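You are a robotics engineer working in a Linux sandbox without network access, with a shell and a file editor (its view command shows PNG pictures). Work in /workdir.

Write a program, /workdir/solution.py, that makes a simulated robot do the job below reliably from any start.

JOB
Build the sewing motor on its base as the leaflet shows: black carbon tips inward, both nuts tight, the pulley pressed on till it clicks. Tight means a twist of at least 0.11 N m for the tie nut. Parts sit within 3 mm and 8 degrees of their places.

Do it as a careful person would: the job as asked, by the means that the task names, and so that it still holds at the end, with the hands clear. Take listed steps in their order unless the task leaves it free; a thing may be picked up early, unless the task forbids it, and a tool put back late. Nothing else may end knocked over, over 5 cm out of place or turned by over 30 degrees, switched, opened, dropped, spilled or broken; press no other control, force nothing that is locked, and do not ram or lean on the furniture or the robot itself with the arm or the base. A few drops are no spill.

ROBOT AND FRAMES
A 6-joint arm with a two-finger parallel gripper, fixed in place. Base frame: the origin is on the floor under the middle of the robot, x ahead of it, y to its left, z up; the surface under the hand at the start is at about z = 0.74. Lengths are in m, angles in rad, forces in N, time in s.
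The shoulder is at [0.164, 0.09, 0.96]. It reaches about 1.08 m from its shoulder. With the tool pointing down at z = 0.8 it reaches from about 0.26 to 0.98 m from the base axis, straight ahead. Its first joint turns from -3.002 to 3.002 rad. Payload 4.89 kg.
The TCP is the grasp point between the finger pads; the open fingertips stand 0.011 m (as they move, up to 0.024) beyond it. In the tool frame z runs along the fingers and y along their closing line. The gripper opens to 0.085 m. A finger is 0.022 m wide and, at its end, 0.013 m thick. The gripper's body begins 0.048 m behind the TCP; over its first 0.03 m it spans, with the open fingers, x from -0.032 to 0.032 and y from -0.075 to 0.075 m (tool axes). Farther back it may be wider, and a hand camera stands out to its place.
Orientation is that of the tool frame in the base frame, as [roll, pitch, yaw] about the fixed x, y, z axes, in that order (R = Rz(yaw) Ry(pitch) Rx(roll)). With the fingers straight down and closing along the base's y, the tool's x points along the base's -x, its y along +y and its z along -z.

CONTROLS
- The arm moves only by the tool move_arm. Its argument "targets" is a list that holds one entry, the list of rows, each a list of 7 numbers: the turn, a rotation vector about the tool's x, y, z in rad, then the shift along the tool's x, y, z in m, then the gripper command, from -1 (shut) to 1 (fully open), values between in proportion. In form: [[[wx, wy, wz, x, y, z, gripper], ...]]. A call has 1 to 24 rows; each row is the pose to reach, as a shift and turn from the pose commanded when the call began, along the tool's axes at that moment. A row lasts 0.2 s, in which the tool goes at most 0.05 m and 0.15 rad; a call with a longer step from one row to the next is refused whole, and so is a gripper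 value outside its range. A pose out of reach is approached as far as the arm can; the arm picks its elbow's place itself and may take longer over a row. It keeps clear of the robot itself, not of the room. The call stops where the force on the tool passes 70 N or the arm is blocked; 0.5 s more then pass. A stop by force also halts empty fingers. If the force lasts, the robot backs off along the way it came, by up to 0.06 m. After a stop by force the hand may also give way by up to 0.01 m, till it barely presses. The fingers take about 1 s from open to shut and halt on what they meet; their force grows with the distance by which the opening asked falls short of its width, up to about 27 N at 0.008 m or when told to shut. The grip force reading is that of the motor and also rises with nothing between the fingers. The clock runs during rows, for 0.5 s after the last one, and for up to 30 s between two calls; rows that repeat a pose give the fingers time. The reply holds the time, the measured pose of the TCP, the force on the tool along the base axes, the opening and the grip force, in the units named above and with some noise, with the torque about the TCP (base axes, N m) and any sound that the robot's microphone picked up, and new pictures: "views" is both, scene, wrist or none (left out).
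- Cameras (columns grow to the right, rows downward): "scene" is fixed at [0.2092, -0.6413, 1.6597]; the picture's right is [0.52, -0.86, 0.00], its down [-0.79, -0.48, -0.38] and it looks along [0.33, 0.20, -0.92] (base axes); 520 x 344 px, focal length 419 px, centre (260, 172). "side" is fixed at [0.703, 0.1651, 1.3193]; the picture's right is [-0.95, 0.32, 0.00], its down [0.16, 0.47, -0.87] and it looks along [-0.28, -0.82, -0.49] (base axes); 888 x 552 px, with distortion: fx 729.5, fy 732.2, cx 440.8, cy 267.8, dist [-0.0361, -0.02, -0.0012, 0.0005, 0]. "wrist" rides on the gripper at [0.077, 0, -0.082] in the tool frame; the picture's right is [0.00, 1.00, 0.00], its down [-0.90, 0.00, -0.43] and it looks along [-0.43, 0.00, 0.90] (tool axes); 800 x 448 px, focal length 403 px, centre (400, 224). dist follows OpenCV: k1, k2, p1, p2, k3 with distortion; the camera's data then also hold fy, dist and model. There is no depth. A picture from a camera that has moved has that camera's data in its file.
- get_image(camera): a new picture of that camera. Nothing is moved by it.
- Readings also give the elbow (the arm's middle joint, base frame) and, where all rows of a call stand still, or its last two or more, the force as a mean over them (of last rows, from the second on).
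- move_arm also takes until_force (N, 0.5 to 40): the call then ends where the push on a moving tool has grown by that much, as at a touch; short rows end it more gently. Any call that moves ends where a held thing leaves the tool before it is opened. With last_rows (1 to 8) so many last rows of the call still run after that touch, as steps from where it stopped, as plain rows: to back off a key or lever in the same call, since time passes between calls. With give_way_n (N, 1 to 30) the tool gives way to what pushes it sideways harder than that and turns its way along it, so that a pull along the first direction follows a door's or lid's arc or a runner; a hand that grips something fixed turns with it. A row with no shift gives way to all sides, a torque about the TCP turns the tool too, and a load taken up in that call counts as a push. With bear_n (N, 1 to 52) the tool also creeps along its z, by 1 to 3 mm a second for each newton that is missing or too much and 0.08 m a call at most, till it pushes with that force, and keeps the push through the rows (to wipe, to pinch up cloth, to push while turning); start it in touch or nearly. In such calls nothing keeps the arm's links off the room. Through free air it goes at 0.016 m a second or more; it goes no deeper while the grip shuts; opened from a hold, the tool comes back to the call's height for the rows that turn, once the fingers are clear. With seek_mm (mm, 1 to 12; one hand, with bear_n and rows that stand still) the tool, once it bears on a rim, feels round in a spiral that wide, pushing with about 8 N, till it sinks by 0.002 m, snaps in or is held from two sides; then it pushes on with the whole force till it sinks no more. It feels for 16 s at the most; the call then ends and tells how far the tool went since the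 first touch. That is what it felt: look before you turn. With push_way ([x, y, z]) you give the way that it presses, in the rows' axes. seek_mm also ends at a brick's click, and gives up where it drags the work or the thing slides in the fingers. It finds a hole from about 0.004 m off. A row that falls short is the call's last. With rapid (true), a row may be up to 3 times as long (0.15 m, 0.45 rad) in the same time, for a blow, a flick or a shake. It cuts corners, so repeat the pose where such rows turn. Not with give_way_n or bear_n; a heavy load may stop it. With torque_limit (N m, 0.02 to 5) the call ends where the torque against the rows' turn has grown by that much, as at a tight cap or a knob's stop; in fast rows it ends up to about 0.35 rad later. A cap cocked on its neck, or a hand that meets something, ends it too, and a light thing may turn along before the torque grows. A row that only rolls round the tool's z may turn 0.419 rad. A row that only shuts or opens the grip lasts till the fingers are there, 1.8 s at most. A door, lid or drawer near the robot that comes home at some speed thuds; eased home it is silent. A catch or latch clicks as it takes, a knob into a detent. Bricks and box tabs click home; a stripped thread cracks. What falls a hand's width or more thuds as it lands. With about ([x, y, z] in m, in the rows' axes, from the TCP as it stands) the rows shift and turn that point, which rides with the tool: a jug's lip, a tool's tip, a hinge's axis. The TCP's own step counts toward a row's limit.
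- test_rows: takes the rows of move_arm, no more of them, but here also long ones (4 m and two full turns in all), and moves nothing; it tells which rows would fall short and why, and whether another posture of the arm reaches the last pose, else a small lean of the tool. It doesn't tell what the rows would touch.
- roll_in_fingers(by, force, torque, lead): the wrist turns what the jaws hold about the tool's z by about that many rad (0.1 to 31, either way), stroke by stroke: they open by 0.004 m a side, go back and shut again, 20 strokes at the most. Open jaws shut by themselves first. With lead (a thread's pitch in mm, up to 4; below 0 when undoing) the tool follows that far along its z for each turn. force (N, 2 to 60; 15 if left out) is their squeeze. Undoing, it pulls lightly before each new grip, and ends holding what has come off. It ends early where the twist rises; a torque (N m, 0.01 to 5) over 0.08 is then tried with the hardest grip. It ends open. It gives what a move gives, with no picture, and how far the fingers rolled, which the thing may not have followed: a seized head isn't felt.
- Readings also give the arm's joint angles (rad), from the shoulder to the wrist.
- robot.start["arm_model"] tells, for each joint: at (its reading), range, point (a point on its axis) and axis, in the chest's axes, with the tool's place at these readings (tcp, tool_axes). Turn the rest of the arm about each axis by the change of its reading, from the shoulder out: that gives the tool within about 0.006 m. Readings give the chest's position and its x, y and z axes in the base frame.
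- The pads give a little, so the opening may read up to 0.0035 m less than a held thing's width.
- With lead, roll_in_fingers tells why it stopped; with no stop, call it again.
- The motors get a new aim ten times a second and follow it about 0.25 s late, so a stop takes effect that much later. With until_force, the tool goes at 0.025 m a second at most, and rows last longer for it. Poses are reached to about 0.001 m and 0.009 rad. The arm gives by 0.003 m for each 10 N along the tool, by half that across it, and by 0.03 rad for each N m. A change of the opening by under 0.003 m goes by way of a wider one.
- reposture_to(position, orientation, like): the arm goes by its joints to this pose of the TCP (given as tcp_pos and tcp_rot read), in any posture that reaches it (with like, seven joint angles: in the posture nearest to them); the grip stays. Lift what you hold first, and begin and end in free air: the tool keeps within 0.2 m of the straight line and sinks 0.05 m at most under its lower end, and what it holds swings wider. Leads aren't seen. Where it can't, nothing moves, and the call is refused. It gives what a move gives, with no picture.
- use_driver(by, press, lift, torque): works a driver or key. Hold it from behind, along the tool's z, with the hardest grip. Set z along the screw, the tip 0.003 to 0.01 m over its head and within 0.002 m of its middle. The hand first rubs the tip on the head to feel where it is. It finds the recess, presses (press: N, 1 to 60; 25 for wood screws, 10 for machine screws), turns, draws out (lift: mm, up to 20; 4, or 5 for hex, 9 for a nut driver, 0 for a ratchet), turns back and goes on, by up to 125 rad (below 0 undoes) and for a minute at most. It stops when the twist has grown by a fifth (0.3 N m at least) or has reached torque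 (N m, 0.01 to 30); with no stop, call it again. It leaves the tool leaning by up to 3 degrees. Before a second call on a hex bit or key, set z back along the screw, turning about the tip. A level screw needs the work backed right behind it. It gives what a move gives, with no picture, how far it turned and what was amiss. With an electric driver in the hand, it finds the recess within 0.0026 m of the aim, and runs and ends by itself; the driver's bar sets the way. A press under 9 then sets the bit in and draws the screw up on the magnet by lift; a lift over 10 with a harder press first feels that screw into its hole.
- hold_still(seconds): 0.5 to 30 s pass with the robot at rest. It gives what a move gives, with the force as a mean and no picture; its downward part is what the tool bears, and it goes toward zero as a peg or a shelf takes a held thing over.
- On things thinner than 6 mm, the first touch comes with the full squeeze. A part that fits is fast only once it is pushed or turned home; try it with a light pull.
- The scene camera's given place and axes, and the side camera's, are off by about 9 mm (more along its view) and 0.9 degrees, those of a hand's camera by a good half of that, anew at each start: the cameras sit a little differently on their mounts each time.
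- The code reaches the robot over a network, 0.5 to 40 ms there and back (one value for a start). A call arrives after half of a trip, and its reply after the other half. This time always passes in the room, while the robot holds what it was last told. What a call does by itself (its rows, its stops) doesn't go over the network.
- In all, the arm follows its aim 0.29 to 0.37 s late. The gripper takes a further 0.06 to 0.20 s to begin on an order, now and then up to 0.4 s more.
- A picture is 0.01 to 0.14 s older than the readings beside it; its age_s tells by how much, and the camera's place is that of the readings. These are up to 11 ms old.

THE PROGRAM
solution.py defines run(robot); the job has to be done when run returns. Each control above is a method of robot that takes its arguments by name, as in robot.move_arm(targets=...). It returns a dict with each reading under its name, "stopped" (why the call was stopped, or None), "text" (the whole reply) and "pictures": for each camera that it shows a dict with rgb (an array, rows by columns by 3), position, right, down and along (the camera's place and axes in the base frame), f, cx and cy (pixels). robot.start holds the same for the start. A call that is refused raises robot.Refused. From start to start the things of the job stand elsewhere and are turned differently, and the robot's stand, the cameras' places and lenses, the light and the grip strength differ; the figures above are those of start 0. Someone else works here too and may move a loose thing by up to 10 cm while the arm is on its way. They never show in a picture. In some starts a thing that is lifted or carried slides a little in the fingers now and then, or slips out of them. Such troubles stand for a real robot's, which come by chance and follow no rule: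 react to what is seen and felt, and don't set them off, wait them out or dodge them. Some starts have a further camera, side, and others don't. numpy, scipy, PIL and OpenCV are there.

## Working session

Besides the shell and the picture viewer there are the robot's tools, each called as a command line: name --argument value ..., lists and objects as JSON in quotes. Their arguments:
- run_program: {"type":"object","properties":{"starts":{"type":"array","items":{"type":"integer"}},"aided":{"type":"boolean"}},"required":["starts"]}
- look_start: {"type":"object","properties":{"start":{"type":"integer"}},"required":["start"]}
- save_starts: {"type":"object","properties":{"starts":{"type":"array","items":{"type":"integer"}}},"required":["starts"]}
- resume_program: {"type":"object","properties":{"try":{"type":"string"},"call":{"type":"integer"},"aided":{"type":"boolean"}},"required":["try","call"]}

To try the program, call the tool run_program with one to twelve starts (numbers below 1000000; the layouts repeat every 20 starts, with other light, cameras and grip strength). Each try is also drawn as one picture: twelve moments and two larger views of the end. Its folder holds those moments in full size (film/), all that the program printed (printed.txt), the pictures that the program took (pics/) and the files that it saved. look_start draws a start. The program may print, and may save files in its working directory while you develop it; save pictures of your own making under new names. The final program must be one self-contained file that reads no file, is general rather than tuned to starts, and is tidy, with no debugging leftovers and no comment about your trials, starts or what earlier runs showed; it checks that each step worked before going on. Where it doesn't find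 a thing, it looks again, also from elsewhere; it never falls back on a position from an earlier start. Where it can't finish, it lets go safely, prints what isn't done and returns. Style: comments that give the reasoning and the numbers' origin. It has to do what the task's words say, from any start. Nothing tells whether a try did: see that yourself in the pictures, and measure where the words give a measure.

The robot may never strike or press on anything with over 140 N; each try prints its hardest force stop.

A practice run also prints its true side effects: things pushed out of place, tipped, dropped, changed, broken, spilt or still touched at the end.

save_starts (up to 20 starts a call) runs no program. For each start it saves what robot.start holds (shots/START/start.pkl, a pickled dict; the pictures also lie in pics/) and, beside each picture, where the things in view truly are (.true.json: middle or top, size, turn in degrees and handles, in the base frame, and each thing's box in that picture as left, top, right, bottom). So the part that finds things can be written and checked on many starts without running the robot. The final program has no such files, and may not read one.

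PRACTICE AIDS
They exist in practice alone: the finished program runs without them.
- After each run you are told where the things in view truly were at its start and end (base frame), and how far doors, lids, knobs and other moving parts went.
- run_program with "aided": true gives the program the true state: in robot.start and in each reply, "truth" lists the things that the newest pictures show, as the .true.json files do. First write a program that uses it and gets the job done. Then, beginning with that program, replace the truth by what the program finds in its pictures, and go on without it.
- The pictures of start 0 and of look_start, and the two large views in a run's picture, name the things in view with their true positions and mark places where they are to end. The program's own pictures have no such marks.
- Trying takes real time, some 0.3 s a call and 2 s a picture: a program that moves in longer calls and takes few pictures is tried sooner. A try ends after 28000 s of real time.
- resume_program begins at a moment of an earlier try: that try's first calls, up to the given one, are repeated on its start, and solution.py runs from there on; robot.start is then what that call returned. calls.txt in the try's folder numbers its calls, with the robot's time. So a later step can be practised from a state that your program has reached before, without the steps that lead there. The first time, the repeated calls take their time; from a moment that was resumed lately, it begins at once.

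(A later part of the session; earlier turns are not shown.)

```bash
cd /workdir && ls && wc -l dev/src/*.py dev/*.py && cat dev/src/10_geometry.py dev/src/20_camera.py dev/src/30_shapes.py
```

```text
dev
pics
runs
shots
solution.py
start0
v
    85 dev/src/10_geometry.py
   123 dev/src/20_camera.py
   179 dev/src/30_shapes.py
    78 dev/src/40_fitting.py
   132 dev/src/45_search.py
   133 dev/src/50_arm.py
   151 dev/src/60_bench.py
   247 dev/src/70_job.py
    46 dev/ba0.py
    10 dev/crop.py
    68 dev/debug.py
    15 dev/e1.py
    22 dev/e2.py
    29 dev/e3.py
    22 dev/e4.py
    25 dev/e5.py
    20 dev/geo.py
    40 dev/lib0.py
    41 dev/load.py
    28 dev/m1.py
    25 dev/m2.py
    19 dev/mont.py
    14 dev/notes.py
     5 dev/t_bias.py
    13 dev/t_cal.py
    38 dev/t_cal2.py
     9 dev/t_cal3.py
    23 dev/t_cal4.py
    26 dev/t_col.py
    10 dev/t_env.py
    11 dev/t_fit.py
    20 dev/t_ring.py
    10 dev/t_search.py
    16 dev/t_slide2.py
    11 dev/t_slides.py
     8 dev/t_tray.py
     9 dev/t_truth.py
    12 dev/t_wb.py
    57 dev/tune.py
   129 dev/x1.py
    12 dev/x2.py
     3 dev/x3.py
  1974 total
import itertools

import cv2
import numpy as np
from scipy.ndimage import maximum_filter
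from scipy.optimize import least_squares
from scipy.spatial.transform import Rotation

BENCH_Z = 740.0  # the bench top, as the task gives it
FELT = 5.5       # the tray's felt lies this far above the bench
QUARTER = np.pi / 2


# ---------------------------------------------------------------- frames

def frame(xyz=(0, 0, 0), turn=(0, 0, 0)):
    """A 4 x 4 pose from a shift and a rotation vector."""
    pose = np.eye(4)
    pose[:3, :3] = Rotation.from_rotvec(turn).as_matrix()
    pose[:3, 3] = xyz
    return pose


def upright(xyz, yaw=0.0):
    return frame(xyz, (0, 0, yaw))


def inverse(pose):
    return np.linalg.inv(pose)


def carry(pose, points):
    return points @ pose[:3, :3].T + pose[:3, 3]


def shifted(pose, by):
    return frame(by) @ pose


def turn_of(pose):
    return Rotation.from_matrix(pose[:3, :3]).as_rotvec()


def yaw_of(pose):
    return np.arctan2(pose[1, 0], pose[0, 0])


def lean_of(pose):
    return np.arccos(np.clip(pose[2, 2], -1, 1))


def wrapped(angle, period=2 * np.pi):
    return (angle + period / 2) % period - period / 2


def gap(a, b):
    """The level distance between two poses."""
    return np.linalg.norm(a[:2, 3] - b[:2, 3])


def distance(a, b):
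    """How far apart two poses are; a turn counts as its arc at 50 mm."""
    return np.linalg.norm(a[:3, 3] - b[:3, 3]) + 50 * np.linalg.norm(turn_of(inverse(a) @ b))


def between(a, b, share):
    step = inverse(a) @ b
    return a @ frame(share * step[:3, 3], share * turn_of(step))


def hand_down(xyz, heading, swing=0.0):
    """Fingers down with the camera looking along the heading; swing tips the fingers that way."""
    return upright(xyz, heading) @ frame(turn=(0, np.pi - swing, 0))


def heading_of(hand):
    return np.arctan2(-hand[0, 1], hand[1, 1])


def tip_reach(opening):
    """How far the fingertips stand beyond the TCP. They swing on 57 mm links, from the
    task's 11 mm when open to its 24 mm when shut."""
    return 24.25 - 57.15 + np.sqrt(57.15 ** 2 - (opening / 2 - 5.9) ** 2)


# ---------------------------------------------------------------- the hand camera

CAMERA_IN_HAND = frame((76.9, 0, -81.0), Rotation.from_euler("xyz", (-0.445, 0, QUARTER)).as_rotvec())


class View:
    """A picture with its camera's pose, corrected for the error of the mount."""

    def __init__(self, picture, opening, mount):
        self.rgb = np.asarray(picture["rgb"], np.uint8)
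        self.f = np.array([picture["f"], picture.get("fy", picture["f"])], float)
        self.centre = np.array([picture["cx"], picture["cy"]], float) - 0.5
        if picture.get("dist") is not None:
            lens = np.array([[self.f[0], 0, self.centre[0]], [0, self.f[1], self.centre[1]], [0, 0, 1]])
            self.rgb = cv2.undistort(self.rgb, lens, np.asarray(picture["dist"], float))
        axes = np.column_stack([picture["right"], picture["down"], picture["along"]])
        self.given = frame(1000 * np.asarray(picture["position"]), Rotation.from_matrix(axes).as_rotvec())
        self.pose = self.given @ mount
        self.hand, self.opening = self.given @ inverse(CAMERA_IN_HAND), opening
        # The root evens out contrast, so that edges on the black parts count too.
        self.tone = cv2.GaussianBlur((self.rgb.astype(np.float32) / 255) ** 0.7, (0, 0), 0.6)
        self.layers = None  # colour and edge maps, made when a search needs them

    @property
    def eye(self):
        return self.pose[:3, 3]

    def project(self, points, pose=None):
        pose = self.pose if pose is None else pose
        local = (points - pose[:3, 3]) @ pose[:3, :3]
        return local[..., :2] / np.maximum(local[..., 2:], 1.0) * self.f + self.centre

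    def holds(self, pixels, margin=3):
        size = np.array(self.rgb.shape[1::-1])
        return np.all((pixels > margin) & (pixels < size - 1 - margin), axis=-1)

    def hidden_by_hand(self, points):
        """Whether the line of sight to each point runs through a finger or its links."""
        eye = carry(inverse(self.hand), self.eye)
        ray = carry(inverse(self.hand), points) - eye
        tip, half = tip_reach(self.opening), self.opening / 2
        # A finger is 22 mm wide and 13 thick; the wider links begin 33 mm behind its tip.
        blocks = [((-11.5, half + 0.3, -60), (11.5, half + 15, tip + 0.5)),
                  ((-20, half + 2, -90), (20, 76, tip - 33)),
                  ((-33, -1, -120), (33, 76, -48))]
        hidden = np.zeros(points.shape[:-1], bool)
        for (low, high), side in itertools.product(blocks, ((1, 1, 1), (1, -1, 1))):
            ends = np.stack([(np.multiply(corner, side) - eye) / (ray + 1e-9) for corner in (low, high)])
            enter, leave = ends.min(0).max(-1), ends.max(0).min(-1)
            hidden |= (enter < leave) & (enter < 1) & (leave > 0)
        return hidden

    def on_level(self, pixels, z, pose):
        """Where the rays through these pixels meet the level z."""
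        way = np.column_stack([(pixels - self.centre) / self.f, np.ones(len(pixels))]) @ pose[:3, :3].T
        return pose[:3, 3] + way * ((z - pose[2, 3]) / way[:, 2:])


def sample(image, pixels):
    """Bilinear samples at a two-dimensional array of pixels."""
    pixels = pixels.astype(np.float32)
    return cv2.remap(image, pixels[..., 0], pixels[..., 1], cv2.INTER_LINEAR, borderMode=cv2.BORDER_REPLICATE)


def shared_specks(views):
    """For each two pictures, the pixels of the felt's specks that show in both."""
    sift = cv2.SIFT_create(2500, contrastThreshold=0.008)
    specks = []
    for view in views:
        keys, marks = sift.detectAndCompute(cv2.cvtColor(view.rgb, cv2.COLOR_RGB2GRAY), None)
        # SIFT doubles the picture first, which puts its points a quarter pixel too far on.
        specks.append((np.array([key.pt for key in keys]) - 0.25, marks))
    pairs = []
    for i, j in itertools.combinations(range(len(views)), 2):
        if min(len(specks[i][0]), len(specks[j][0])) < 20:
            continue
        matches = [m for m, second in cv2.BFMatcher().knnMatch(specks[i][1], specks[j][1], k=2)
                   if m.distance < 0.75 * second.distance]
        if len(matches) < 20:
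            continue
        here, there = specks[i][0][[m.queryIdx for m in matches]], specks[j][0][[m.trainIdx for m in matches]]
        # The fingers ride with the camera and the floor is far off: keep what lies near the
        # felt's level, and of that the largest set on one plane.
        apart = (views[i].on_level(here, BENCH_Z + FELT, views[i].given)
                 - views[j].on_level(there, BENCH_Z + FELT, views[j].given))
        near = np.flatnonzero(np.linalg.norm(apart, axis=1) < 35)
        if len(near) < 20:
            continue
        _, flat = cv2.findHomography(here[near], there[near], cv2.RANSAC, 0.8)
        keep = near[flat.ravel() > 0]
        if len(keep) >= 20:
            keep = keep[np.linspace(0, len(keep) - 1, min(len(keep), 80)).astype(int)]
            pairs.append((i, j, here[keep], there[keep]))
    return pairs


def calibrate(views):
    """The error of the camera's mount, from pictures of the felt with the hand turned and tipped.

    A speck falls on the same spot of the felt from every side only if the mount is right.
    Returns the correction, the bench's height and the median miss in pixels."""
    pairs = shared_specks(views)
    if len({k for pair in pairs for k in pair[:2]}) < 5:
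        return np.eye(4), BENCH_Z, np.inf

    def misses(x):
        mount, own = frame(x[:3], x[3:6] / 1000), x[7:].reshape(-1, 6)
        poses = [view.given @ mount @ frame(d[:3], d[3:] / 1000) for view, d in zip(views, own)]
        return np.concatenate([
            (views[j].project(views[i].on_level(here, BENCH_Z + FELT + x[6], poses[i]), poses[j]) - there).ravel()
            for i, j, here, there in pairs])

    def costs(x):
        # A speck may be off by 0.3 pixels and each picture's own pose by 0.12 mm and 0.6 mrad;
        # the task gives 5 mm and 9 mrad for the mount.
        miss = misses(x) / 0.3
        own = x[7:].reshape(-1, 6) / np.repeat([0.12, 0.6], 3)
        return np.concatenate([miss / (1 + (miss / 2) ** 2) ** 0.25, own.ravel(), x[:7] / (5, 5, 5, 9, 9, 9, 2)])

    x = least_squares(costs, np.zeros(7 + 6 * len(views)), max_nfev=30).x
    return frame(x[:3], x[3:6] / 1000), BENCH_Z + x[6], np.median(np.abs(misses(x)))


# ---------------------------------------------------------------- the shapes of the things
#
# Each shape has its origin in the middle of its foot. The sizes were measured in calibrated
# close-up pictures. Edges are what a fit looks for, solids tell which of them are hidden, and
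# paints are spots of a telling colour.

def circle(radius, z, x=0.0, span=(0, 360)):
    count = max(6, int(radius * np.radians(span[1] - span[0]) / (0.8 + radius / 25)))
    angles = np.radians(span[0] + (np.arange(count) + 0.5) * (span[1] - span[0]) / count)
    cos, sin = np.cos(angles), np.sin(angles)
    points = np.column_stack([x + radius * cos, radius * sin, np.full(count, z)])
    return points, np.column_stack([-sin, cos, 0 * sin]), np.zeros(count)


def line(start, end, radius=0.0):
    start, way = np.array(start, float), np.subtract(end, start)
    length = np.linalg.norm(way)
    count = max(3, int(length / (0.8 + length / 50)))
    points = start + way * ((np.arange(count) + 1) / (count + 1))[:, None]
    return points, np.tile(way / length, (count, 1)), np.full(count, radius)


def flanks(radius, z0, z1, x=0.0):
    """The outline of an upright cylinder; where it lies depends on the eye."""
    return [line((x, 0, z0), (x, 0, z1), side * radius) for side in (1, -1)]


def rectangle(x0, x1, y0, y1, z):
    corners = [(x0, y0, z), (x1, y0, z), (x1, y1, z), (x0, y1, z)]
    return [line(corners[k - 1], corners[k]) for k in range(4)]


def posts(x0, x1, y0, y1, z0, z1):
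    return [line((x, y, z0), (x, y, z1)) for x in (x0, x1) for y in (y0, y1)]


def tube(inner, outer, z0, z1, x=0.0, wedge=None):
    """A solid of revolution, or with wedge only its two sectors that far round the x axis."""
    def inside(p):
        radius = np.hypot(p[..., 0] - x, p[..., 1])
        hit = (radius < outer - 0.25) & (p[..., 2] > z0 + 0.25) & (p[..., 2] < z1 - 0.25)
        hit &= radius > (inner + 0.25 if inner else -1)
        return hit if wedge is None else hit & (np.abs(p[..., 1]) < np.sin(np.radians(wedge)) * radius)
    return inside


def block(x0, x1, y0, y1, z0, z1):
    low, high = np.array([x0, y0, z0]) + 0.25, np.array([x1, y1, z1]) - 0.25
    return lambda p: np.all((p > low) & (p < high), axis=-1)


class Shape:
    def __init__(self, name, radius, height, edges, solids, paints, period=None):
        self.name, self.radius, self.height = name, radius, height
        self.points, self.tangents, self.bulge = (np.concatenate(column) for column in zip(*edges))
        self.group = np.concatenate([np.full(len(edge[0]), k) for k, edge in enumerate(edges)])
        self.solids, self.paints = solids, paints
        self.period = period  # the turn after which it looks the same; None for a round thing

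    def middle(self, pose):
        return carry(pose, np.array([0, 0, self.height / 2]))

    def outline(self, pose, eye):
        """Edge points and their directions in the shape's own frame, as seen from the eye."""
        sight = (carry(inverse(pose), eye) - self.points)[:, :2]
        far = np.linalg.norm(sight, axis=1, keepdims=True) + 1e-9
        cos = np.minimum(np.abs(self.bulge)[:, None] / far, 1)
        across = sight[:, ::-1] * (-1, 1) * np.sign(self.bulge)[:, None]
        points = self.points.copy()
        points[:, :2] += np.abs(self.bulge)[:, None] * (sight * cos + across * np.sqrt(1 - cos ** 2)) / far
        return points, self.tangents

    def hides(self, pose, points, eye):
        """Whether the line of sight to each point runs through this shape."""
        points, eye = carry(inverse(pose), points), carry(inverse(pose), eye)
        way = (eye - points) / np.linalg.norm(eye - points, axis=1, keepdims=True)
        path = points[:, None] + way[:, None] * np.r_[0.8:6:0.8, 6:130:2][:, None]
        near = (np.hypot(path[..., 0], path[..., 1]) < self.radius + 1) & (path[..., 2] < self.height + 1)
        hit = np.zeros(near.shape, bool)
        hit[near] = np.any([solid(path[near]) for solid in self.solids], axis=0)
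        return hit.any(axis=1)


ROD_X, ROD_TOP = 38.0, 116.0   # the tie rods stand on the base's x axis
SIDES = (1, -1)

TRAY = Shape(
    "parts tray", 190, 10,
    edges=[*rectangle(-140, 140, -125, 125, 10), *rectangle(-134, 134, -119, 119, 10)],
    solids=[*(block(*sorted((s * 134, s * 140)), -125, 125, 0, 10) for s in SIDES),
            *(block(-140, 140, *sorted((s * 119, s * 125)), 0, 10) for s in SIDES)],
    paints=[("wood", side) for side in rectangle(-137, 137, -122, 122, 10.1)],
    period=np.pi)

BASE = Shape(
    "motor base", 76, ROD_TOP,
    edges=[*rectangle(-62, 62, -44, 44, 13.9), circle(8, 26.4), circle(3.7, 23.4),
           circle(27.9, 15.5), circle(27.9, 28.9),
           *(edge for s in SIDES for edge in (
               *rectangle(-8.35, 8.35, s * 28.65, s * 39.2, 22.2),
               *rectangle(4.5, 7.5, s * 8.1, s * 21.8, 28.15), *rectangle(-7.5, -4.5, s * 8.1, s * 21.8, 28.15),
               *flanks(2.35, 26, 113, s * ROD_X)))],
    solids=[block(-62, 62, -44, 44, 2, 13.9), tube(0, 27.9, 13, 20), tube(22.5, 27.9, 19, 28.9),
            tube(22.5, 25, 27, 32.6), tube(16.5, 25, 19, 48, wedge=33), tube(22.5, 25, 47, 53, wedge=33),
            tube(3.8, 8, 19, 26.4), block(-44.5, -27, -7, 7, 13, 23), block(27, 44.5, -7, 7, 13, 23),
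            *(block(x, x + 3, y, y + 13.7, 19, 28.15) for x in (-7.5, 4.5) for y in (-21.8, 8.1)),
            *(tube(0, 2.35, 22, ROD_TOP, s * ROD_X) for s in SIDES)],
    paints=[("brass", circle(6.5, 26.5)), ("black", circle(24, 32.7)),
            *(("grey", circle(48, 14, span=(at - 12, at + 12))) for at in (35, 145, 215, 325))],
    period=np.pi)

BRUSH = Shape(   # the carbon tip faces -y; the red holder has a foot under it
    "carbon brush", 9, 25,
    edges=[*rectangle(-3.77, 3.77, -3.15, 5.95, 24.55), *rectangle(-3.8, 3.8, -6.5, 5.9, 0.5),
           *posts(-3.6, 3.6, -3.15, 5.95, 0, 25), *posts(-3.6, 3.6, -6.3, -6.3, 0, 6)[::2],
           *rectangle(-2.37, 2.37, -1.5, 4.6, 25.2), *rectangle(-2.8, 2.8, -6.4, -3.4, 21.6)[:3],
           *posts(-2.8, 2.8, -6.4, -6.4, 6.5, 21.6)[::2]],
    solids=[block(-3.6, 3.6, -3.15, 5.9, 0, 24.55), block(-3.6, 3.6, -6.3, 0, 0, 6), block(-2.8, 2.8, -6.4, 0, 5, 21.6)],
    paints=[("brass", line((0, 0, 25.3), (0, 3, 25.3))), ("red", line((-3.9, 1.5, 3), (-3.9, 1.5, 22))),
            ("red", line((3.9, 1.5, 3), (3.9, 1.5, 22))), ("red", line((0, 6.1, 3), (0, 6.1, 22))),
            ("black", line((0, -6.5, 8), (0, -6.5, 20))), ("black", line((-1.5, -5, 21.7), (1.5, -5, 21.7)))],
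    period=2 * np.pi)

RING = Shape(   # the two coils lie on the x axis
    "field ring", 22, 30,
    edges=[circle(21.75, 27.5), circle(15.85, 27.2), circle(22, 1), *flanks(21.9, 1, 27)],
    solids=[tube(15.85, 21.8, 0, 27.4)],
    paints=[("copper", circle(19, 29.5, span=(-60, 60))), ("copper", circle(19, 29.5, span=(120, 240))),
            ("grey", circle(19, 28.1, span=(80, 100))), ("grey", circle(19, 28.1, span=(260, 280))),
            ("grey", circle(22.1, 14))],
    period=np.pi)

SHAFT_TOP = 107.0
ARMATURE = Shape(
    "armature", 15, SHAFT_TOP,
    edges=[*flanks(2.97, 63, 105), circle(2, 106.9), circle(4.76, 61.7), circle(14.45, 53.8), circle(12.67, 54.1),
           circle(13.5, 26.7), *flanks(14.4, 28, 53)],
    solids=[tube(0, 2.97, 0, 106.4), tube(0, 14.4, 28, 53.8), tube(0, 10, 51, 57), tube(0, 4.7, 56, 61.7),
            tube(0, 8, 8, 29)],
    paints=[("copper", circle(9, 58)), ("grey", circle(14.6, 40))])

FAN = Shape(
    "motor fan", 20, 13,
    edges=[circle(6.87, 12.5), circle(3.2, 12.9), circle(19.85, 1.6), *flanks(6.9, 2, 12.5)],
    solids=[tube(3.2, 6.87, 0, 12.6), tube(3.2, 19.85, 0, 1.6)],
    paints=[("pale", circle(5.2, 13.1)), ("pale", circle(15, 1.7))])

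SHELL = Shape(
    "motor shell", 28, 68,
    edges=[circle(27.85, 67.6), circle(25.5, 66.9), circle(28, 0.55), circle(25.55, 0.9), *flanks(28.1, 1, 67)],
    solids=[tube(25.55, 27.9, 0, 67.2)],
    paints=[("blue", circle(26.9, 68.1)), ("blue", circle(28.1, 56)), ("blue", circle(25.4, 50))])

COVER = Shape(   # the two ears lie on the x axis
    "end cover", 46, 21,
    edges=[circle(5.48, 21.05), circle(3.2, 21.15),
           *(edge for s, at in ((1, 0), (-1, 180)) for edge in (
               circle(27.9, 9.55, span=(at + 15, at + 165)), circle(27.9, 4.35, span=(at + 15, at + 165)),
               circle(7.4, 9.45, s * ROD_X, (at - 130, at + 130)), circle(7.4, 4.25, s * ROD_X, (at - 130, at + 130)),
               circle(3.05, 9.85, s * ROD_X)))],
    solids=[tube(3.2, 27.9, 4.3, 9.6), tube(3.2, 9, 9, 21), tube(3.2, 25, 0, 5),
            *(tube(3.05, 7.4, 4.3, 9.5, s * ROD_X) for s in SIDES)],
    paints=[("brass", circle(4.4, 21.2)), ("black", circle(25, 10.1)),
            *(("black", circle(5.3, 10.1, s * ROD_X)) for s in SIDES)],
    period=np.pi)

NUT = Shape(
    "tie nut", 9.2, 17,
    edges=[circle(9.05, 16.3), circle(2.7, 17), circle(9.2, 8.9), circle(7.5, 0.15), *flanks(9.2, 9, 16.3)],
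    solids=[tube(2.7, 9.1, 8.9, 16.5), tube(2.7, 6, 0, 9), tube(2.7, 7.5, 0, 2)],
    paints=[("brass", circle(6, 17.1)), ("brass", circle(9.3, 12))])

PULLEY = Shape(
    "belt pulley", 11, 16,
    edges=[circle(10.05, 15.9), circle(11, 9.9), circle(11.05, 0.1), *flanks(11, 9.9, 15)],
    solids=[tube(0, 11, 9.9, 15), tube(0, 10.05, 14, 15.9), tube(0, 6, 0, 10), tube(0, 11, 0, 1)],
    paints=[("steel", circle(7, 16.1)), ("steel", circle(3, 16.1))])
```

```bash
cd /workdir && cat dev/src/40_fitting.py dev/src/45_search.py
```

```text
# ---------------------------------------------------------------- fitting shapes to pictures

# How far a fit may stray from its guess: shifts in mm, then turns in rad.
STANDING = (8, 8, 0.001, 1e-5, 1e-5, 0.15)
LOOSE = (5, 5, 5, 0.1, 0.1, 0.15)


def seen(view, points, things):
    """Which points the view shows, past the hand and the given (shape, pose) pairs."""
    shown = view.holds(view.project(points)) & ~view.hidden_by_hand(points)
    for shape, pose in things:
        shown[shown] = ~shape.hides(pose, points[shown], view.eye)
    return shown


def edge_matches(shape, pose, view, others, reach):
    """For each visible edge point, the best edge in the picture within reach (pixels) across it.

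    Returns the points, their normals in the picture, where the edges lie along those, and how
    clear they are (0 to 1)."""
    points, tangents = shape.outline(pose, view.eye)
    index = np.flatnonzero(seen(view, carry(pose, points), [(shape, pose), *others]))
    at = view.project(carry(pose, points[index]))
    along = view.project(carry(pose, points[index] + 0.5 * tangents[index])) - at
    length = np.linalg.norm(along, axis=1)
    # An edge that points at the camera is too short in the picture to tell anything.
    keep = length > 0.3 * 0.5 * view.f[0] / np.linalg.norm(pose[:3, 3] - view.eye)
    index, at, along = index[keep], at[keep], along[keep] / length[keep, None]
    normal = along[:, ::-1] * (1, -1)
    if not len(index):
        return points[index], normal, np.zeros(0), np.zeros(0), index
    steps = np.arange(-np.ceil(reach) - 1, np.ceil(reach) + 1.01, 0.5)
    across = at[:, None] + normal[:, None] * steps[:, None]
    profile = np.mean([sample(view.tone, across + k * along[:, None]) for k in (-1, 0, 1)], axis=0)
    slope = np.linalg.norm(profile[:, 2:] - profile[:, :-2], axis=2)
    left, mid, right = slope[:, :-2], slope[:, 1:-1], slope[:, 2:]
    clear = np.where((mid >= left) & (mid > right), mid ** 2 / (mid ** 2 + 0.04 ** 2), 0)
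    offset = steps[2:-2] + 0.25 * (left - right) / np.minimum(left + right - 2 * mid, -1e-6)
    best = np.arange(len(index)), np.argmax(clear * np.sqrt(mid) * np.exp(-(steps[2:-2] / reach) ** 2), axis=1)
    found = np.sum(at * normal, axis=1) + np.clip(offset[best], -reach - 1, reach + 1)
    return points[index], normal, found, clear[best], index


def fit(shape, guess, views, stray=STANDING, others=(), axes=np.eye(4), reaches=(7, 4, 2, 1.2, 1.2)):
    """Moves the shape till its edges lie on those of the pictures.

    stray is counted along and about the axes of that frame, through the frame's origin if one is
    given. Returns the pose and its support: the share of its visible edges that the pictures show."""
    pivot = axes if axes[:3, 3].any() else frame(guess[:3, 3])
    local = inverse(pivot) @ guess
    stray = np.array(stray, float)

    def posed(x):
        return pivot @ frame(x[:3] * stray[:3], x[3:] * stray[3:]) @ local

    x, support = np.zeros(6), 0.0
    for reach in reaches:
        matches = [edge_matches(shape, posed(x), view, others, reach) for view in views]
        clear = np.concatenate([match[3] for match in matches])
        if len(clear) < 10:
            return guess, 0.0

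        def misses(x):
            pose = posed(x)
            return np.concatenate([np.sum(view.project(carry(pose, points)) * normal, axis=1) - found
                                   for view, (points, normal, found, *_) in zip(views, matches)])

        miss = misses(x)
        slopes = np.column_stack([(misses(x + 0.01 * unit) - miss) / 0.01 for unit in np.eye(6)])
        step = np.zeros(6)
        for scale in reach * np.array([1, 0.7, 0.5, 0.35, 0.35]):
            weights = clear / (1 + ((miss + slopes @ step) / scale) ** 2) ** 2
            step = -np.linalg.solve(slopes.T * weights @ slopes + np.eye(6), slopes.T * weights @ miss + x)
        x = x + step
        support = np.mean(clear * np.exp(-(misses(x) / 0.9) ** 2))
    return posed(x), support


# ---------------------------------------------------------------- finding things

def ramp(value, start, end):
    return np.clip((value - start) / (end - start), 0, 1)


def colour_layers(rgb):
    """For each paint, how well every pixel matches it. The bounds span what the parts measure
    in hue (degrees), saturation and value under dim and bright light."""
    hue, sat, val = cv2.split(cv2.cvtColor(rgb.astype(np.float32) / 255, cv2.COLOR_RGB2HSV))
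    hue = (hue + 60) % 360 - 60
    vivid = ramp(sat, 0.38, 0.55) * ramp(val, 0.1, 0.18)
    glare = ramp(val, 0.95, 1) * ramp(sat, 0.15, 0.3)
    return {"brass": np.maximum(vivid, glare) * ramp(hue, 27, 33) * ramp(hue, 72, 62),
            "copper": vivid * ramp(hue, 10, 16) * ramp(hue, 32, 27),
            "wood": ramp(sat, 0.33, 0.42) * ramp(hue, 20, 25) * ramp(hue, 42, 36) * ramp(val, 0.2, 0.35),
            "red": vivid * ramp(hue, -10, 2) * ramp(hue, 28, 21),
            "blue": ramp(sat, 0.15, 0.35) * ramp(hue, 175, 190) * ramp(hue, 240, 225),
            "black": ramp(val, 0.42, 0.22) * ramp(sat, 0.6, 0.4),
            "grey": ramp(sat, 0.35, 0.2) * ramp(val, 0.15, 0.27) * ramp(val, 0.68, 0.52),
            "pale": ramp(sat, 0.33, 0.23) * ramp(val, 0.4, 0.7),
            "steel": ramp(sat, 0.3, 0.15) * ramp(val, 0.25, 0.4),
            "coloured": ramp(sat, 0.25, 0.45)}


def edge_layers(tone):
    """How clear an edge passes within a pixel of each pixel, for eight directions across it."""
    dx, dy = (cv2.Sobel(tone, cv2.CV_32F, *order, scale=1 / 8) for order in ((1, 0), (0, 1)))
    layers = []
    for angle in np.arange(8) * np.pi / 8:
        cos, sin = np.float32(np.cos(angle)), np.float32(np.sin(angle))
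        across = np.sum((dx * cos + dy * sin) ** 2, axis=2)
        along = np.sum((dy * cos - dx * sin) ** 2, axis=2)
        layers.append(cv2.dilate(across / (across + 3 * along + 0.045 ** 2), np.ones((3, 3))))
    return layers


def layers_of(view):
    if view.layers is None:
        view.layers = colour_layers(view.rgb) | dict(enumerate(edge_layers(view.tone)))
    return view.layers


def cues(shape, pose, view, others=(), most=1000):
    """The visible paints and edges of a posed shape: two lists of (points, layer that should show them)."""
    things, layers, paints = [(shape, pose), *others], layers_of(view), []
    for colour, (points, *_) in shape.paints:
        points = carry(pose, points[::-(-len(points) * 5 // most)])
        paints.append((points[seen(view, points, things)], layers[colour]))
    points, tangents = (column[::-(-len(column) // most)] for column in shape.outline(pose, view.eye))
    along = view.project(carry(pose, points + tangents)) - view.project(carry(pose, points))
    direction = np.round(np.arctan2(along[:, 0], -along[:, 1]) * 8 / np.pi) % 8
    points = carry(pose, points)
    shown = seen(view, points, things)
    edges = [(points[shown & (direction == k)], layers[k]) for k in range(8)]
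    return [[cue for cue in kind if len(cue[0])] for kind in (paints, edges)]


def showing(cue_list, view, shifts):
    """For each cue, how well the view shows each of its points at each shift."""
    ends = np.cumsum([len(points) for points, _ in cue_list])
    if not len(ends):
        return []
    axes, eye = view.pose[:3, :3].astype(np.float32), view.eye.astype(np.float32)
    points = (np.vstack([points for points, _ in cue_list]).astype(np.float32) - eye) @ axes
    x, y, z = (along[:, None] + at for along, at in zip((shifts.astype(np.float32) @ axes).T, points.T))
    z = np.maximum(z, 1)
    x, y = x / z * float(view.f[0]) + float(view.centre[0]), y / z * float(view.f[1]) + float(view.centre[1])
    return [cv2.remap(layer, x[:, end - len(part):end].copy(), y[:, end - len(part):end].copy(), cv2.INTER_LINEAR)
            for (part, layer), end in zip(cue_list, ends)]


def likeness(shape, pose, views, shifts, others=(), most=1000, keep=None):
    """How well the pictures show the shape's paints, and its edges, at each of these shifts from the pose.
    With keep, the edges are only tried at so many shifts, those where the paints fit best."""
    paints, edges = zip(*(cues(shape, pose, view, others, most) for view in views))
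    score = np.zeros((2, len(shifts)))
    if not any(paints) or not any(edges):
        return score
    for k in range(0, len(shifts), 30000):  # the most rows that OpenCV samples at once
        score[0, k:k + 30000] = np.mean([shown.mean(axis=1) for view, cue_list in zip(views, paints)
                                         for shown in showing(cue_list, view, shifts[k:k + 30000])], axis=0)
    best = np.argsort(-score[0])[:keep]
    score[1, best] = np.hstack([shown for view, cue_list in zip(views, edges)
                                for shown in showing(cue_list, view, shifts[best])]).mean(axis=1)
    return score


def disc_of_shifts(reach, step):
    x, y = np.meshgrid(*2 * [np.arange(-(reach // step), reach // step + 1) * step])
    return np.column_stack([x.ravel(), y.ravel(), 0 * x.ravel()])[np.hypot(x, y).ravel() <= reach]


def turned(shape, pose, step):
    """The pose turned about the upright through the shape's middle, in steps till it looks the same again."""
    period = (shape.period or step) if abs(pose[2, 2]) > 0.995 else 2 * np.pi
    middle = frame(shape.middle(pose))
    return [middle @ upright((0, 0, 0), yaw) @ inverse(middle) @ pose
            for yaw in np.linspace(0, period, round(period / step), endpoint=False)]


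def merit(shape, pose, views, support, others=()):
    """One figure from 0 to 1 for a fitted pose: both the edges and the paints have to be there."""
    return support * np.sqrt(likeness(shape, pose, views, np.zeros((1, 3)), others)[0][0])


def search(shape, rest, reach, views, others=(), count=3, stray=STANDING):
    """The best few places of a shape within reach of the rest pose, at its height and lean.
    Returns (merit, pose) pairs, the best first."""
    grid = 2.0 if shape.radius < 100 else 4.0
    shifts = disc_of_shifts(reach, grid)
    step = min(0.5, 14 / np.hypot(shape.radius, shape.height / 2 * np.sin(lean_of(rest))))
    poses = turned(shape, rest, step)
    score = np.max([np.prod(likeness(shape, pose, views, shifts, most=60, keep=30000 // len(poses)), axis=0)
                    for pose in poses], axis=0)
    for other, pose in others:
        if other is shape:
            score[np.linalg.norm(shape.middle(rest)[:2] + shifts[:, :2] - other.middle(pose)[:2], axis=1) < 8] = 0
    found, nearby = [], disc_of_shifts(1.5 * grid, grid / 2)
    for _ in range(count):
        best = np.argmax(score)
        if score[best] <= 0.03:
            break
        score[np.linalg.norm(shifts - shifts[best], axis=1) < 12] = 0
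        poses = turned(shape, shifted(rest, shifts[best]), step / 4)
        scores = np.array([np.prod(likeness(shape, pose, views, nearby, most=150), axis=0) for pose in poses])
        turn, shift = np.unravel_index(np.argmax(scores), scores.shape)
        pose, support = fit(shape, shifted(poses[turn], nearby[shift]), views, stray, others, reaches=(3, 2, 1.2, 1.2))
        found.append((merit(shape, pose, views, support, others), pose))
    return sorted(found, key=lambda pair: -pair[0])
```

```bash
cd /workdir && cat dev/src/50_arm.py dev/src/60_bench.py
```

```text
# ---------------------------------------------------------------- the arm

OPEN, SHUT = 85.0, 0.0


class Mishap(Exception):
    """Something did not go as planned: look again and start the step afresh."""


class Stuck(Exception):
    """The job cannot go on."""


def hand_blocks(opening):
    """The hand as blocks that reach back along the tool: least and most x, most |y|, most z."""
    tip, half = tip_reach(opening), opening / 2
    return np.array([(-11, 11, half + 15, tip),        # fingers
                     (-20, 20, half + 33, tip - 33),   # their links
                     (-32, 32, 40, -48),               # the gripper's body
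                     (-42, 42, 42, -76),               # the wrist
                     (-62, 102, 18, -76)])             # the camera and the box opposite it


def clearance(hand, opening, points):
    """How near the hand comes to the points."""
    x, y, z = carry(inverse(hand), points).T
    return min(np.max([x0 - x, x - x1, np.abs(y) - half, z - end], axis=0).min()
               for x0, x1, half, end in hand_blocks(opening))


def aimed(target, far, heading, swing):
    """The hand's pose that has the target in the middle of the picture, that far from the camera."""
    hand = hand_down((0, 0, 0), heading, swing)
    camera = hand @ CAMERA_IN_HAND
    return shifted(hand, np.asarray(target) - far * camera[:3, 2] - camera[:3, 3])


class Arm:
    """The robot in mm, in the frame in which its hand camera sees the world."""

    def __init__(self, robot):
        self.robot = robot
        self.mount = np.eye(4)
        self.biases = [np.zeros(6)]  # the hand's pose by each picture, against its pose by the readings
        self.clicked = False
        self.read(robot.start)
        self.aim, self.grip = self.pose, OPEN  # what the hand was last told

    def read(self, reply):
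        self.reply = reply
        self.reading = frame(1000 * np.array(reply["tcp_pos"]), Rotation.from_euler("xyz", reply["tcp_rot"]).as_rotvec())
        self.opening = 1000 * reply["grip_width"]
        self.clicked |= any(word in reply["text"].partition("heard")[2] for word in ("snap", "click"))
        # The heading at which the last joint would be in the middle of its range.
        self.middle = wrapped(heading_of(self.reading) + reply["joint angles"][-1])

    @property
    def pose(self):
        bias = np.mean(self.biases, axis=0)
        return frame(self.reading[:3, 3] + bias[:3], bias[3:]) @ frame(turn=turn_of(self.reading))

    def look(self):
        view = View(self.robot.get_image(camera="wrist")["pictures"]["wrist"], self.opening, self.mount)
        self.biases.append(np.r_[view.hand[:3, 3] - self.reading[:3, 3], turn_of(view.hand @ inverse(self.reading))])
        return view

    def follow(self, poses, **options):
        """Runs through the poses, one a row. Returns whether nothing stopped it."""
        for first in range(0, len(poses), 24):
            part = poses[first:first + 24]
            steps = [inverse(self.aim) @ pose for pose in part]
            # The robot rounds rows to 1 mrad and 0.1 mm; doing so here keeps track of what it was told.
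            rows = [[*turn_of(step).round(3).tolist(), *(step[:3, 3] / 1000).round(4).tolist(), 2 * self.grip / OPEN - 1]
                    for step in steps]
            self.read(self.robot.move_arm(targets=[rows], views="none", **options))
            if self.reply["stopped"]:
                # The commanded pose stays on the path, as far along it as the tool got.
                path = [between(a, b, share) for a, b in zip([self.aim, *part], part) for share in np.linspace(0, 1, 21)]
                self.aim = min(path, key=lambda pose: distance(pose, self.pose))
                if distance(self.aim, self.pose) > 3:
                    self.aim = self.pose
                return False
            self.aim = self.aim @ frame(1000 * np.array(rows[-1][3:6]), rows[-1][:3])
        return True

    def path(self, start, end, step):
        """Poses from start to end. The heading goes round the way that the wrist can turn."""
        headings = [self.middle + wrapped(heading_of(pose) - self.middle) for pose in (start, end)]
        tips = [upright((0, 0, 0), -heading) @ frame(turn=turn_of(pose)) for heading, pose in zip(headings, (start, end))]
        turn = abs(headings[1] - headings[0]) + np.linalg.norm(turn_of(inverse(tips[0]) @ tips[1]))
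        count = int(max(np.linalg.norm(end[:3, 3] - start[:3, 3]) / step, turn / 0.14)) + 1
        return [upright(start[:3, 3] + share * (end[:3, 3] - start[:3, 3]),
                        headings[0] + share * (headings[1] - headings[0])) @ between(*tips, share)
                for share in np.arange(1, count + 1) / count]

    def go(self, *targets, step=45.0):
        """Moves through free air. It rests a row at each target, as the arm's lag would cut the corner."""
        poses = [self.aim]
        for target in targets:
            if distance(poses[-1], target) > 0.1:
                poses += [*self.path(poses[-1], target, step), target]
        if not self.follow([*poses[1:], poses[-1]]):
            raise Mishap(self.reply["stopped"])
        # The arm lands within about 0.5 mm of its aim, now here, now there: a share of each
        # miss takes out what is lasting in it.
        self.aim = between(self.aim, self.pose, 0.3)

    def feel(self, target, force=3.0, step=2.0):
        """Moves slowly towards the target and stops at a touch. Returns whether it touched."""
        return not self.follow(self.path(self.aim, target, step), until_force=force)

    def feel_down(self, by, force=3.0, step=2.0):
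        return self.feel(shifted(self.aim, (0, 0, -by)), force, step)

    def set_grip(self, opening):
        self.grip = float(np.clip(opening, SHUT, OPEN))
        self.follow([self.aim] * 2)

    def seek(self, force, reach):
        """Bears straight down and feels round for the hole."""
        self.follow([self.aim] * 4, bear_n=force, seek_mm=reach, push_way=(-self.aim[2, :3]).round(3).tolist())
        self.aim = self.pose

    def screw(self, by, torque, lead):
        """Turns what the fingers hold, and leaves them open. Returns how far, and whether the twist rose."""
        self.read(self.robot.roll_in_fingers(by=by, force=15, torque=torque, lead=lead))
        self.aim, self.grip = self.pose, self.opening
        why = self.reply["stopped"] or ""
        if "nothing" in why:
            raise Mishap(why)
        return abs(self.reply["fingers rolled"]), "twist" in why


# ---------------------------------------------------------------- what stands where

TRAVEL = 140.0  # things are carried this high above the bench: the finished motor is 132 mm tall
FOUND = 0.38    # a thing that is there has a merit of 0.5 or more; clutter reaches 0.3
THERE = 0.4     # likewise for the support of a fit: 0.5 or more, and 0.25 on bare felt


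class Thing:
    def __init__(self, shape, pose):
        self.shape, self.pose = shape, pose
        self.sure = True  # false once it may have moved unseen

    def __iter__(self):
        return iter((self.shape, self.pose))


def turned_to_coils(pose, views, others):
    """The field ring's pose with its x axis through the coils; its edges are round and can't tell.
    Each coil spans 140 degrees of the grey top."""
    angles = np.radians(np.arange(360.0))
    rings = carry(pose, np.array([np.column_stack([radius * np.cos(angles), radius * np.sin(angles), 0 * angles + 28.3])
                                  for radius in (17.5, 19, 20.5)]))
    copper = sum((sample(layers_of(view)["coloured"], view.project(rings)).mean(axis=0) - 0.5) * seen(view, rings[1], others)
                 for view in views)
    turns = np.radians(np.arange(-90.0, 90))
    coils = ramp(np.abs(wrapped(angles - turns[:, None], np.pi)), *np.radians([84, 56]))
    return pose @ upright((0, 0, 0), turns[np.argmax(coils @ copper)])


class Bench:
    """Keeps track of the tray, the base and the parts by the hand camera."""

    def __init__(self, arm):
        self.arm = arm
        self.level = BENCH_Z
        self.tray = self.base = None
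        self.loose = []  # parts that are not yet mounted
        self.built = []  # (shape, pose on the base)

    def things(self, but=None):
        """Everything as (shape, pose) pairs."""
        return [*(tuple(thing) for thing in (self.base, *self.loose) if thing and thing.sure and thing is not but),
                *((shape, self.base.pose @ seat) for shape, seat in self.built)]

    def travel(self, target, hang=25.0):
        """Up, across and down to the target, with what hangs that far below the TCP clear of everything."""
        def lifted(pose):
            return shifted(pose, (0, 0, max(0, self.level + TRAVEL + hang - pose[2, 3])))
        self.arm.go(lifted(self.arm.aim), lifted(target), target)

    def view(self, target, far, turn=0.0, swing=0.0):
        """A picture of the target, with the hand turned that far from looking away from the robot."""
        self.arm.grip = OPEN
        self.travel(aimed(target, far, np.arctan2(target[1], target[0]) + turn, swing))
        return self.arm.look()

    def measure(self, thing, views, stray=STANDING, others=None):
        """Fits the thing where it was last seen. Returns whether it is still there."""
        others = self.things(but=thing) if others is None else others
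        pose, support = fit(thing.shape, thing.pose, views, stray, others)
        if thing.shape is RING:
            pose = turned_to_coils(pose, views, others)
        if support > THERE:
            thing.pose = pose
        return support > THERE

    def overview(self, shape, middle, least=FOUND):
        """Looks for the tray or the base from high up, first over the middle, then from either side."""
        outward = np.append(middle[:2], 0) / np.linalg.norm(middle[:2])
        for aside, turn in ((0, 0), (0, 1.3), (-200, 0), (200, 0), (0, -1.3)):
            target = middle + aside * np.cross((0, 0, 1), outward)
            view = self.view(target, 500, turn, -0.2)
            for score, pose in search(shape, upright((*target[:2], self.level)), 300, [view], count=2)[:1]:
                if score > least:
                    return pose
        raise Stuck(f"the {shape.name} is not to be seen")

    def survey(self, scene):
        """Finds the tray, calibrates the hand camera over its felt, and finds the parts and the base."""
        # The scene camera is aimed at the work.
        eye, along = 1000 * np.array(scene["position"]), np.array(scene["along"])
        work = eye + along * (self.level - eye[2]) / along[2]
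        # Before the calibration, the long edges of the tray only match in part.
        self.tray = Thing(TRAY, self.overview(TRAY, work, least=0.25))
        self.base = Thing(BASE, self.overview(BASE, work))
        middle = self.tray.pose[:3, 3]
        views = [self.view(middle, far, turn, swing) for far, turn, swing in
                 ((280, 1.3, -0.3), (300, 1.3, 0.3), (340, 0, -0.2), (270, 0, 0.2), (300, -1.3, 0.3), (280, -1.3, -0.3))]
        self.arm.mount, self.level, miss = calibrate(views)
        if miss > 1:
            raise Stuck("the hand camera could not be calibrated")
        for view in views:
            view.pose = view.given @ self.arm.mount
        self.tray.pose = search(TRAY, upright((*middle[:2], self.level)), 30, views[2:4], count=1)[0][1]
        for shape in (COVER, SHELL, RING, ARMATURE, FAN, PULLEY, NUT, NUT, BRUSH, BRUSH):
            part = Thing(shape, shifted(self.tray.pose, (0, 0, FELT)))
            part.sure = self.spot(part, 180, views[1:4]) and self.measure(part, views)
            self.loose.append(part)
        self.base.pose[2, 3], self.base.sure = self.level, False
        self.inspect_base()

    def spot(self, part, reach, views):
        """Searches the pictures for the part round its last place. Returns whether it is there."""
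        others = self.things(but=part)
        found = [pair for floor in (FELT,)
                 for pair in search(part.shape, upright((*part.shape.middle(part.pose)[:2], self.level + floor)), reach, views, others)]
        score, pose = max(found, key=lambda pair: pair[0], default=(0, None))
        if score > FOUND:
            part.pose = pose
        return score > FOUND

    def find(self, part):
        """Looks for a part that was dropped or moved."""
        middle = part.shape.middle(part.pose)
        middle[2] = self.level
        views = [self.view(middle, 280, turn) for turn in (-1.2, 0, 1.2)]
        part.sure = self.spot(part, 150, views) and self.measure(part, views)
        if not part.sure:
            raise Stuck(f"the {part.shape.name} is not to be found")

    def motor_views(self):
        """Two pictures of the motor from close above, a quarter turn apart."""
        self.arm.grip = OPEN
        yaw = yaw_of(self.base.pose)
        headings = sorted((yaw + k * QUARTER for k in range(4)), key=lambda h: abs(wrapped(h - self.arm.middle)))[:3]
        views = []
        for heading in sorted(headings, key=lambda h: abs(wrapped(h - heading_of(self.arm.aim))))[:2]:
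            self.travel(hand_down((*self.base.pose[:2, 3], self.level + TRAVEL + 25), heading))
            views.append(self.arm.look())
        return views

    def inspect_base(self):
        """Measures the base, wherever it has got to. Returns the pictures."""
        base = self.base

        def moved_to(pose):
            # The base looks the same after half a turn, but what is mounted on it stays on its side.
            base.pose = pose @ upright((0, 0, 0), np.pi * (pose[:3, 0] @ base.pose[:3, 0] < 0))

        for _ in range(3):
            views = self.motor_views()
            if not base.sure:
                for _, pose in search(BASE, base.pose, 16, views, count=1):
                    moved_to(pose)
            base.sure = self.measure(base, views)
            if base.sure:
                return views
            moved_to(self.overview(BASE, base.pose[:3, 3]))
        raise Stuck("the motor base cannot be made out")
```

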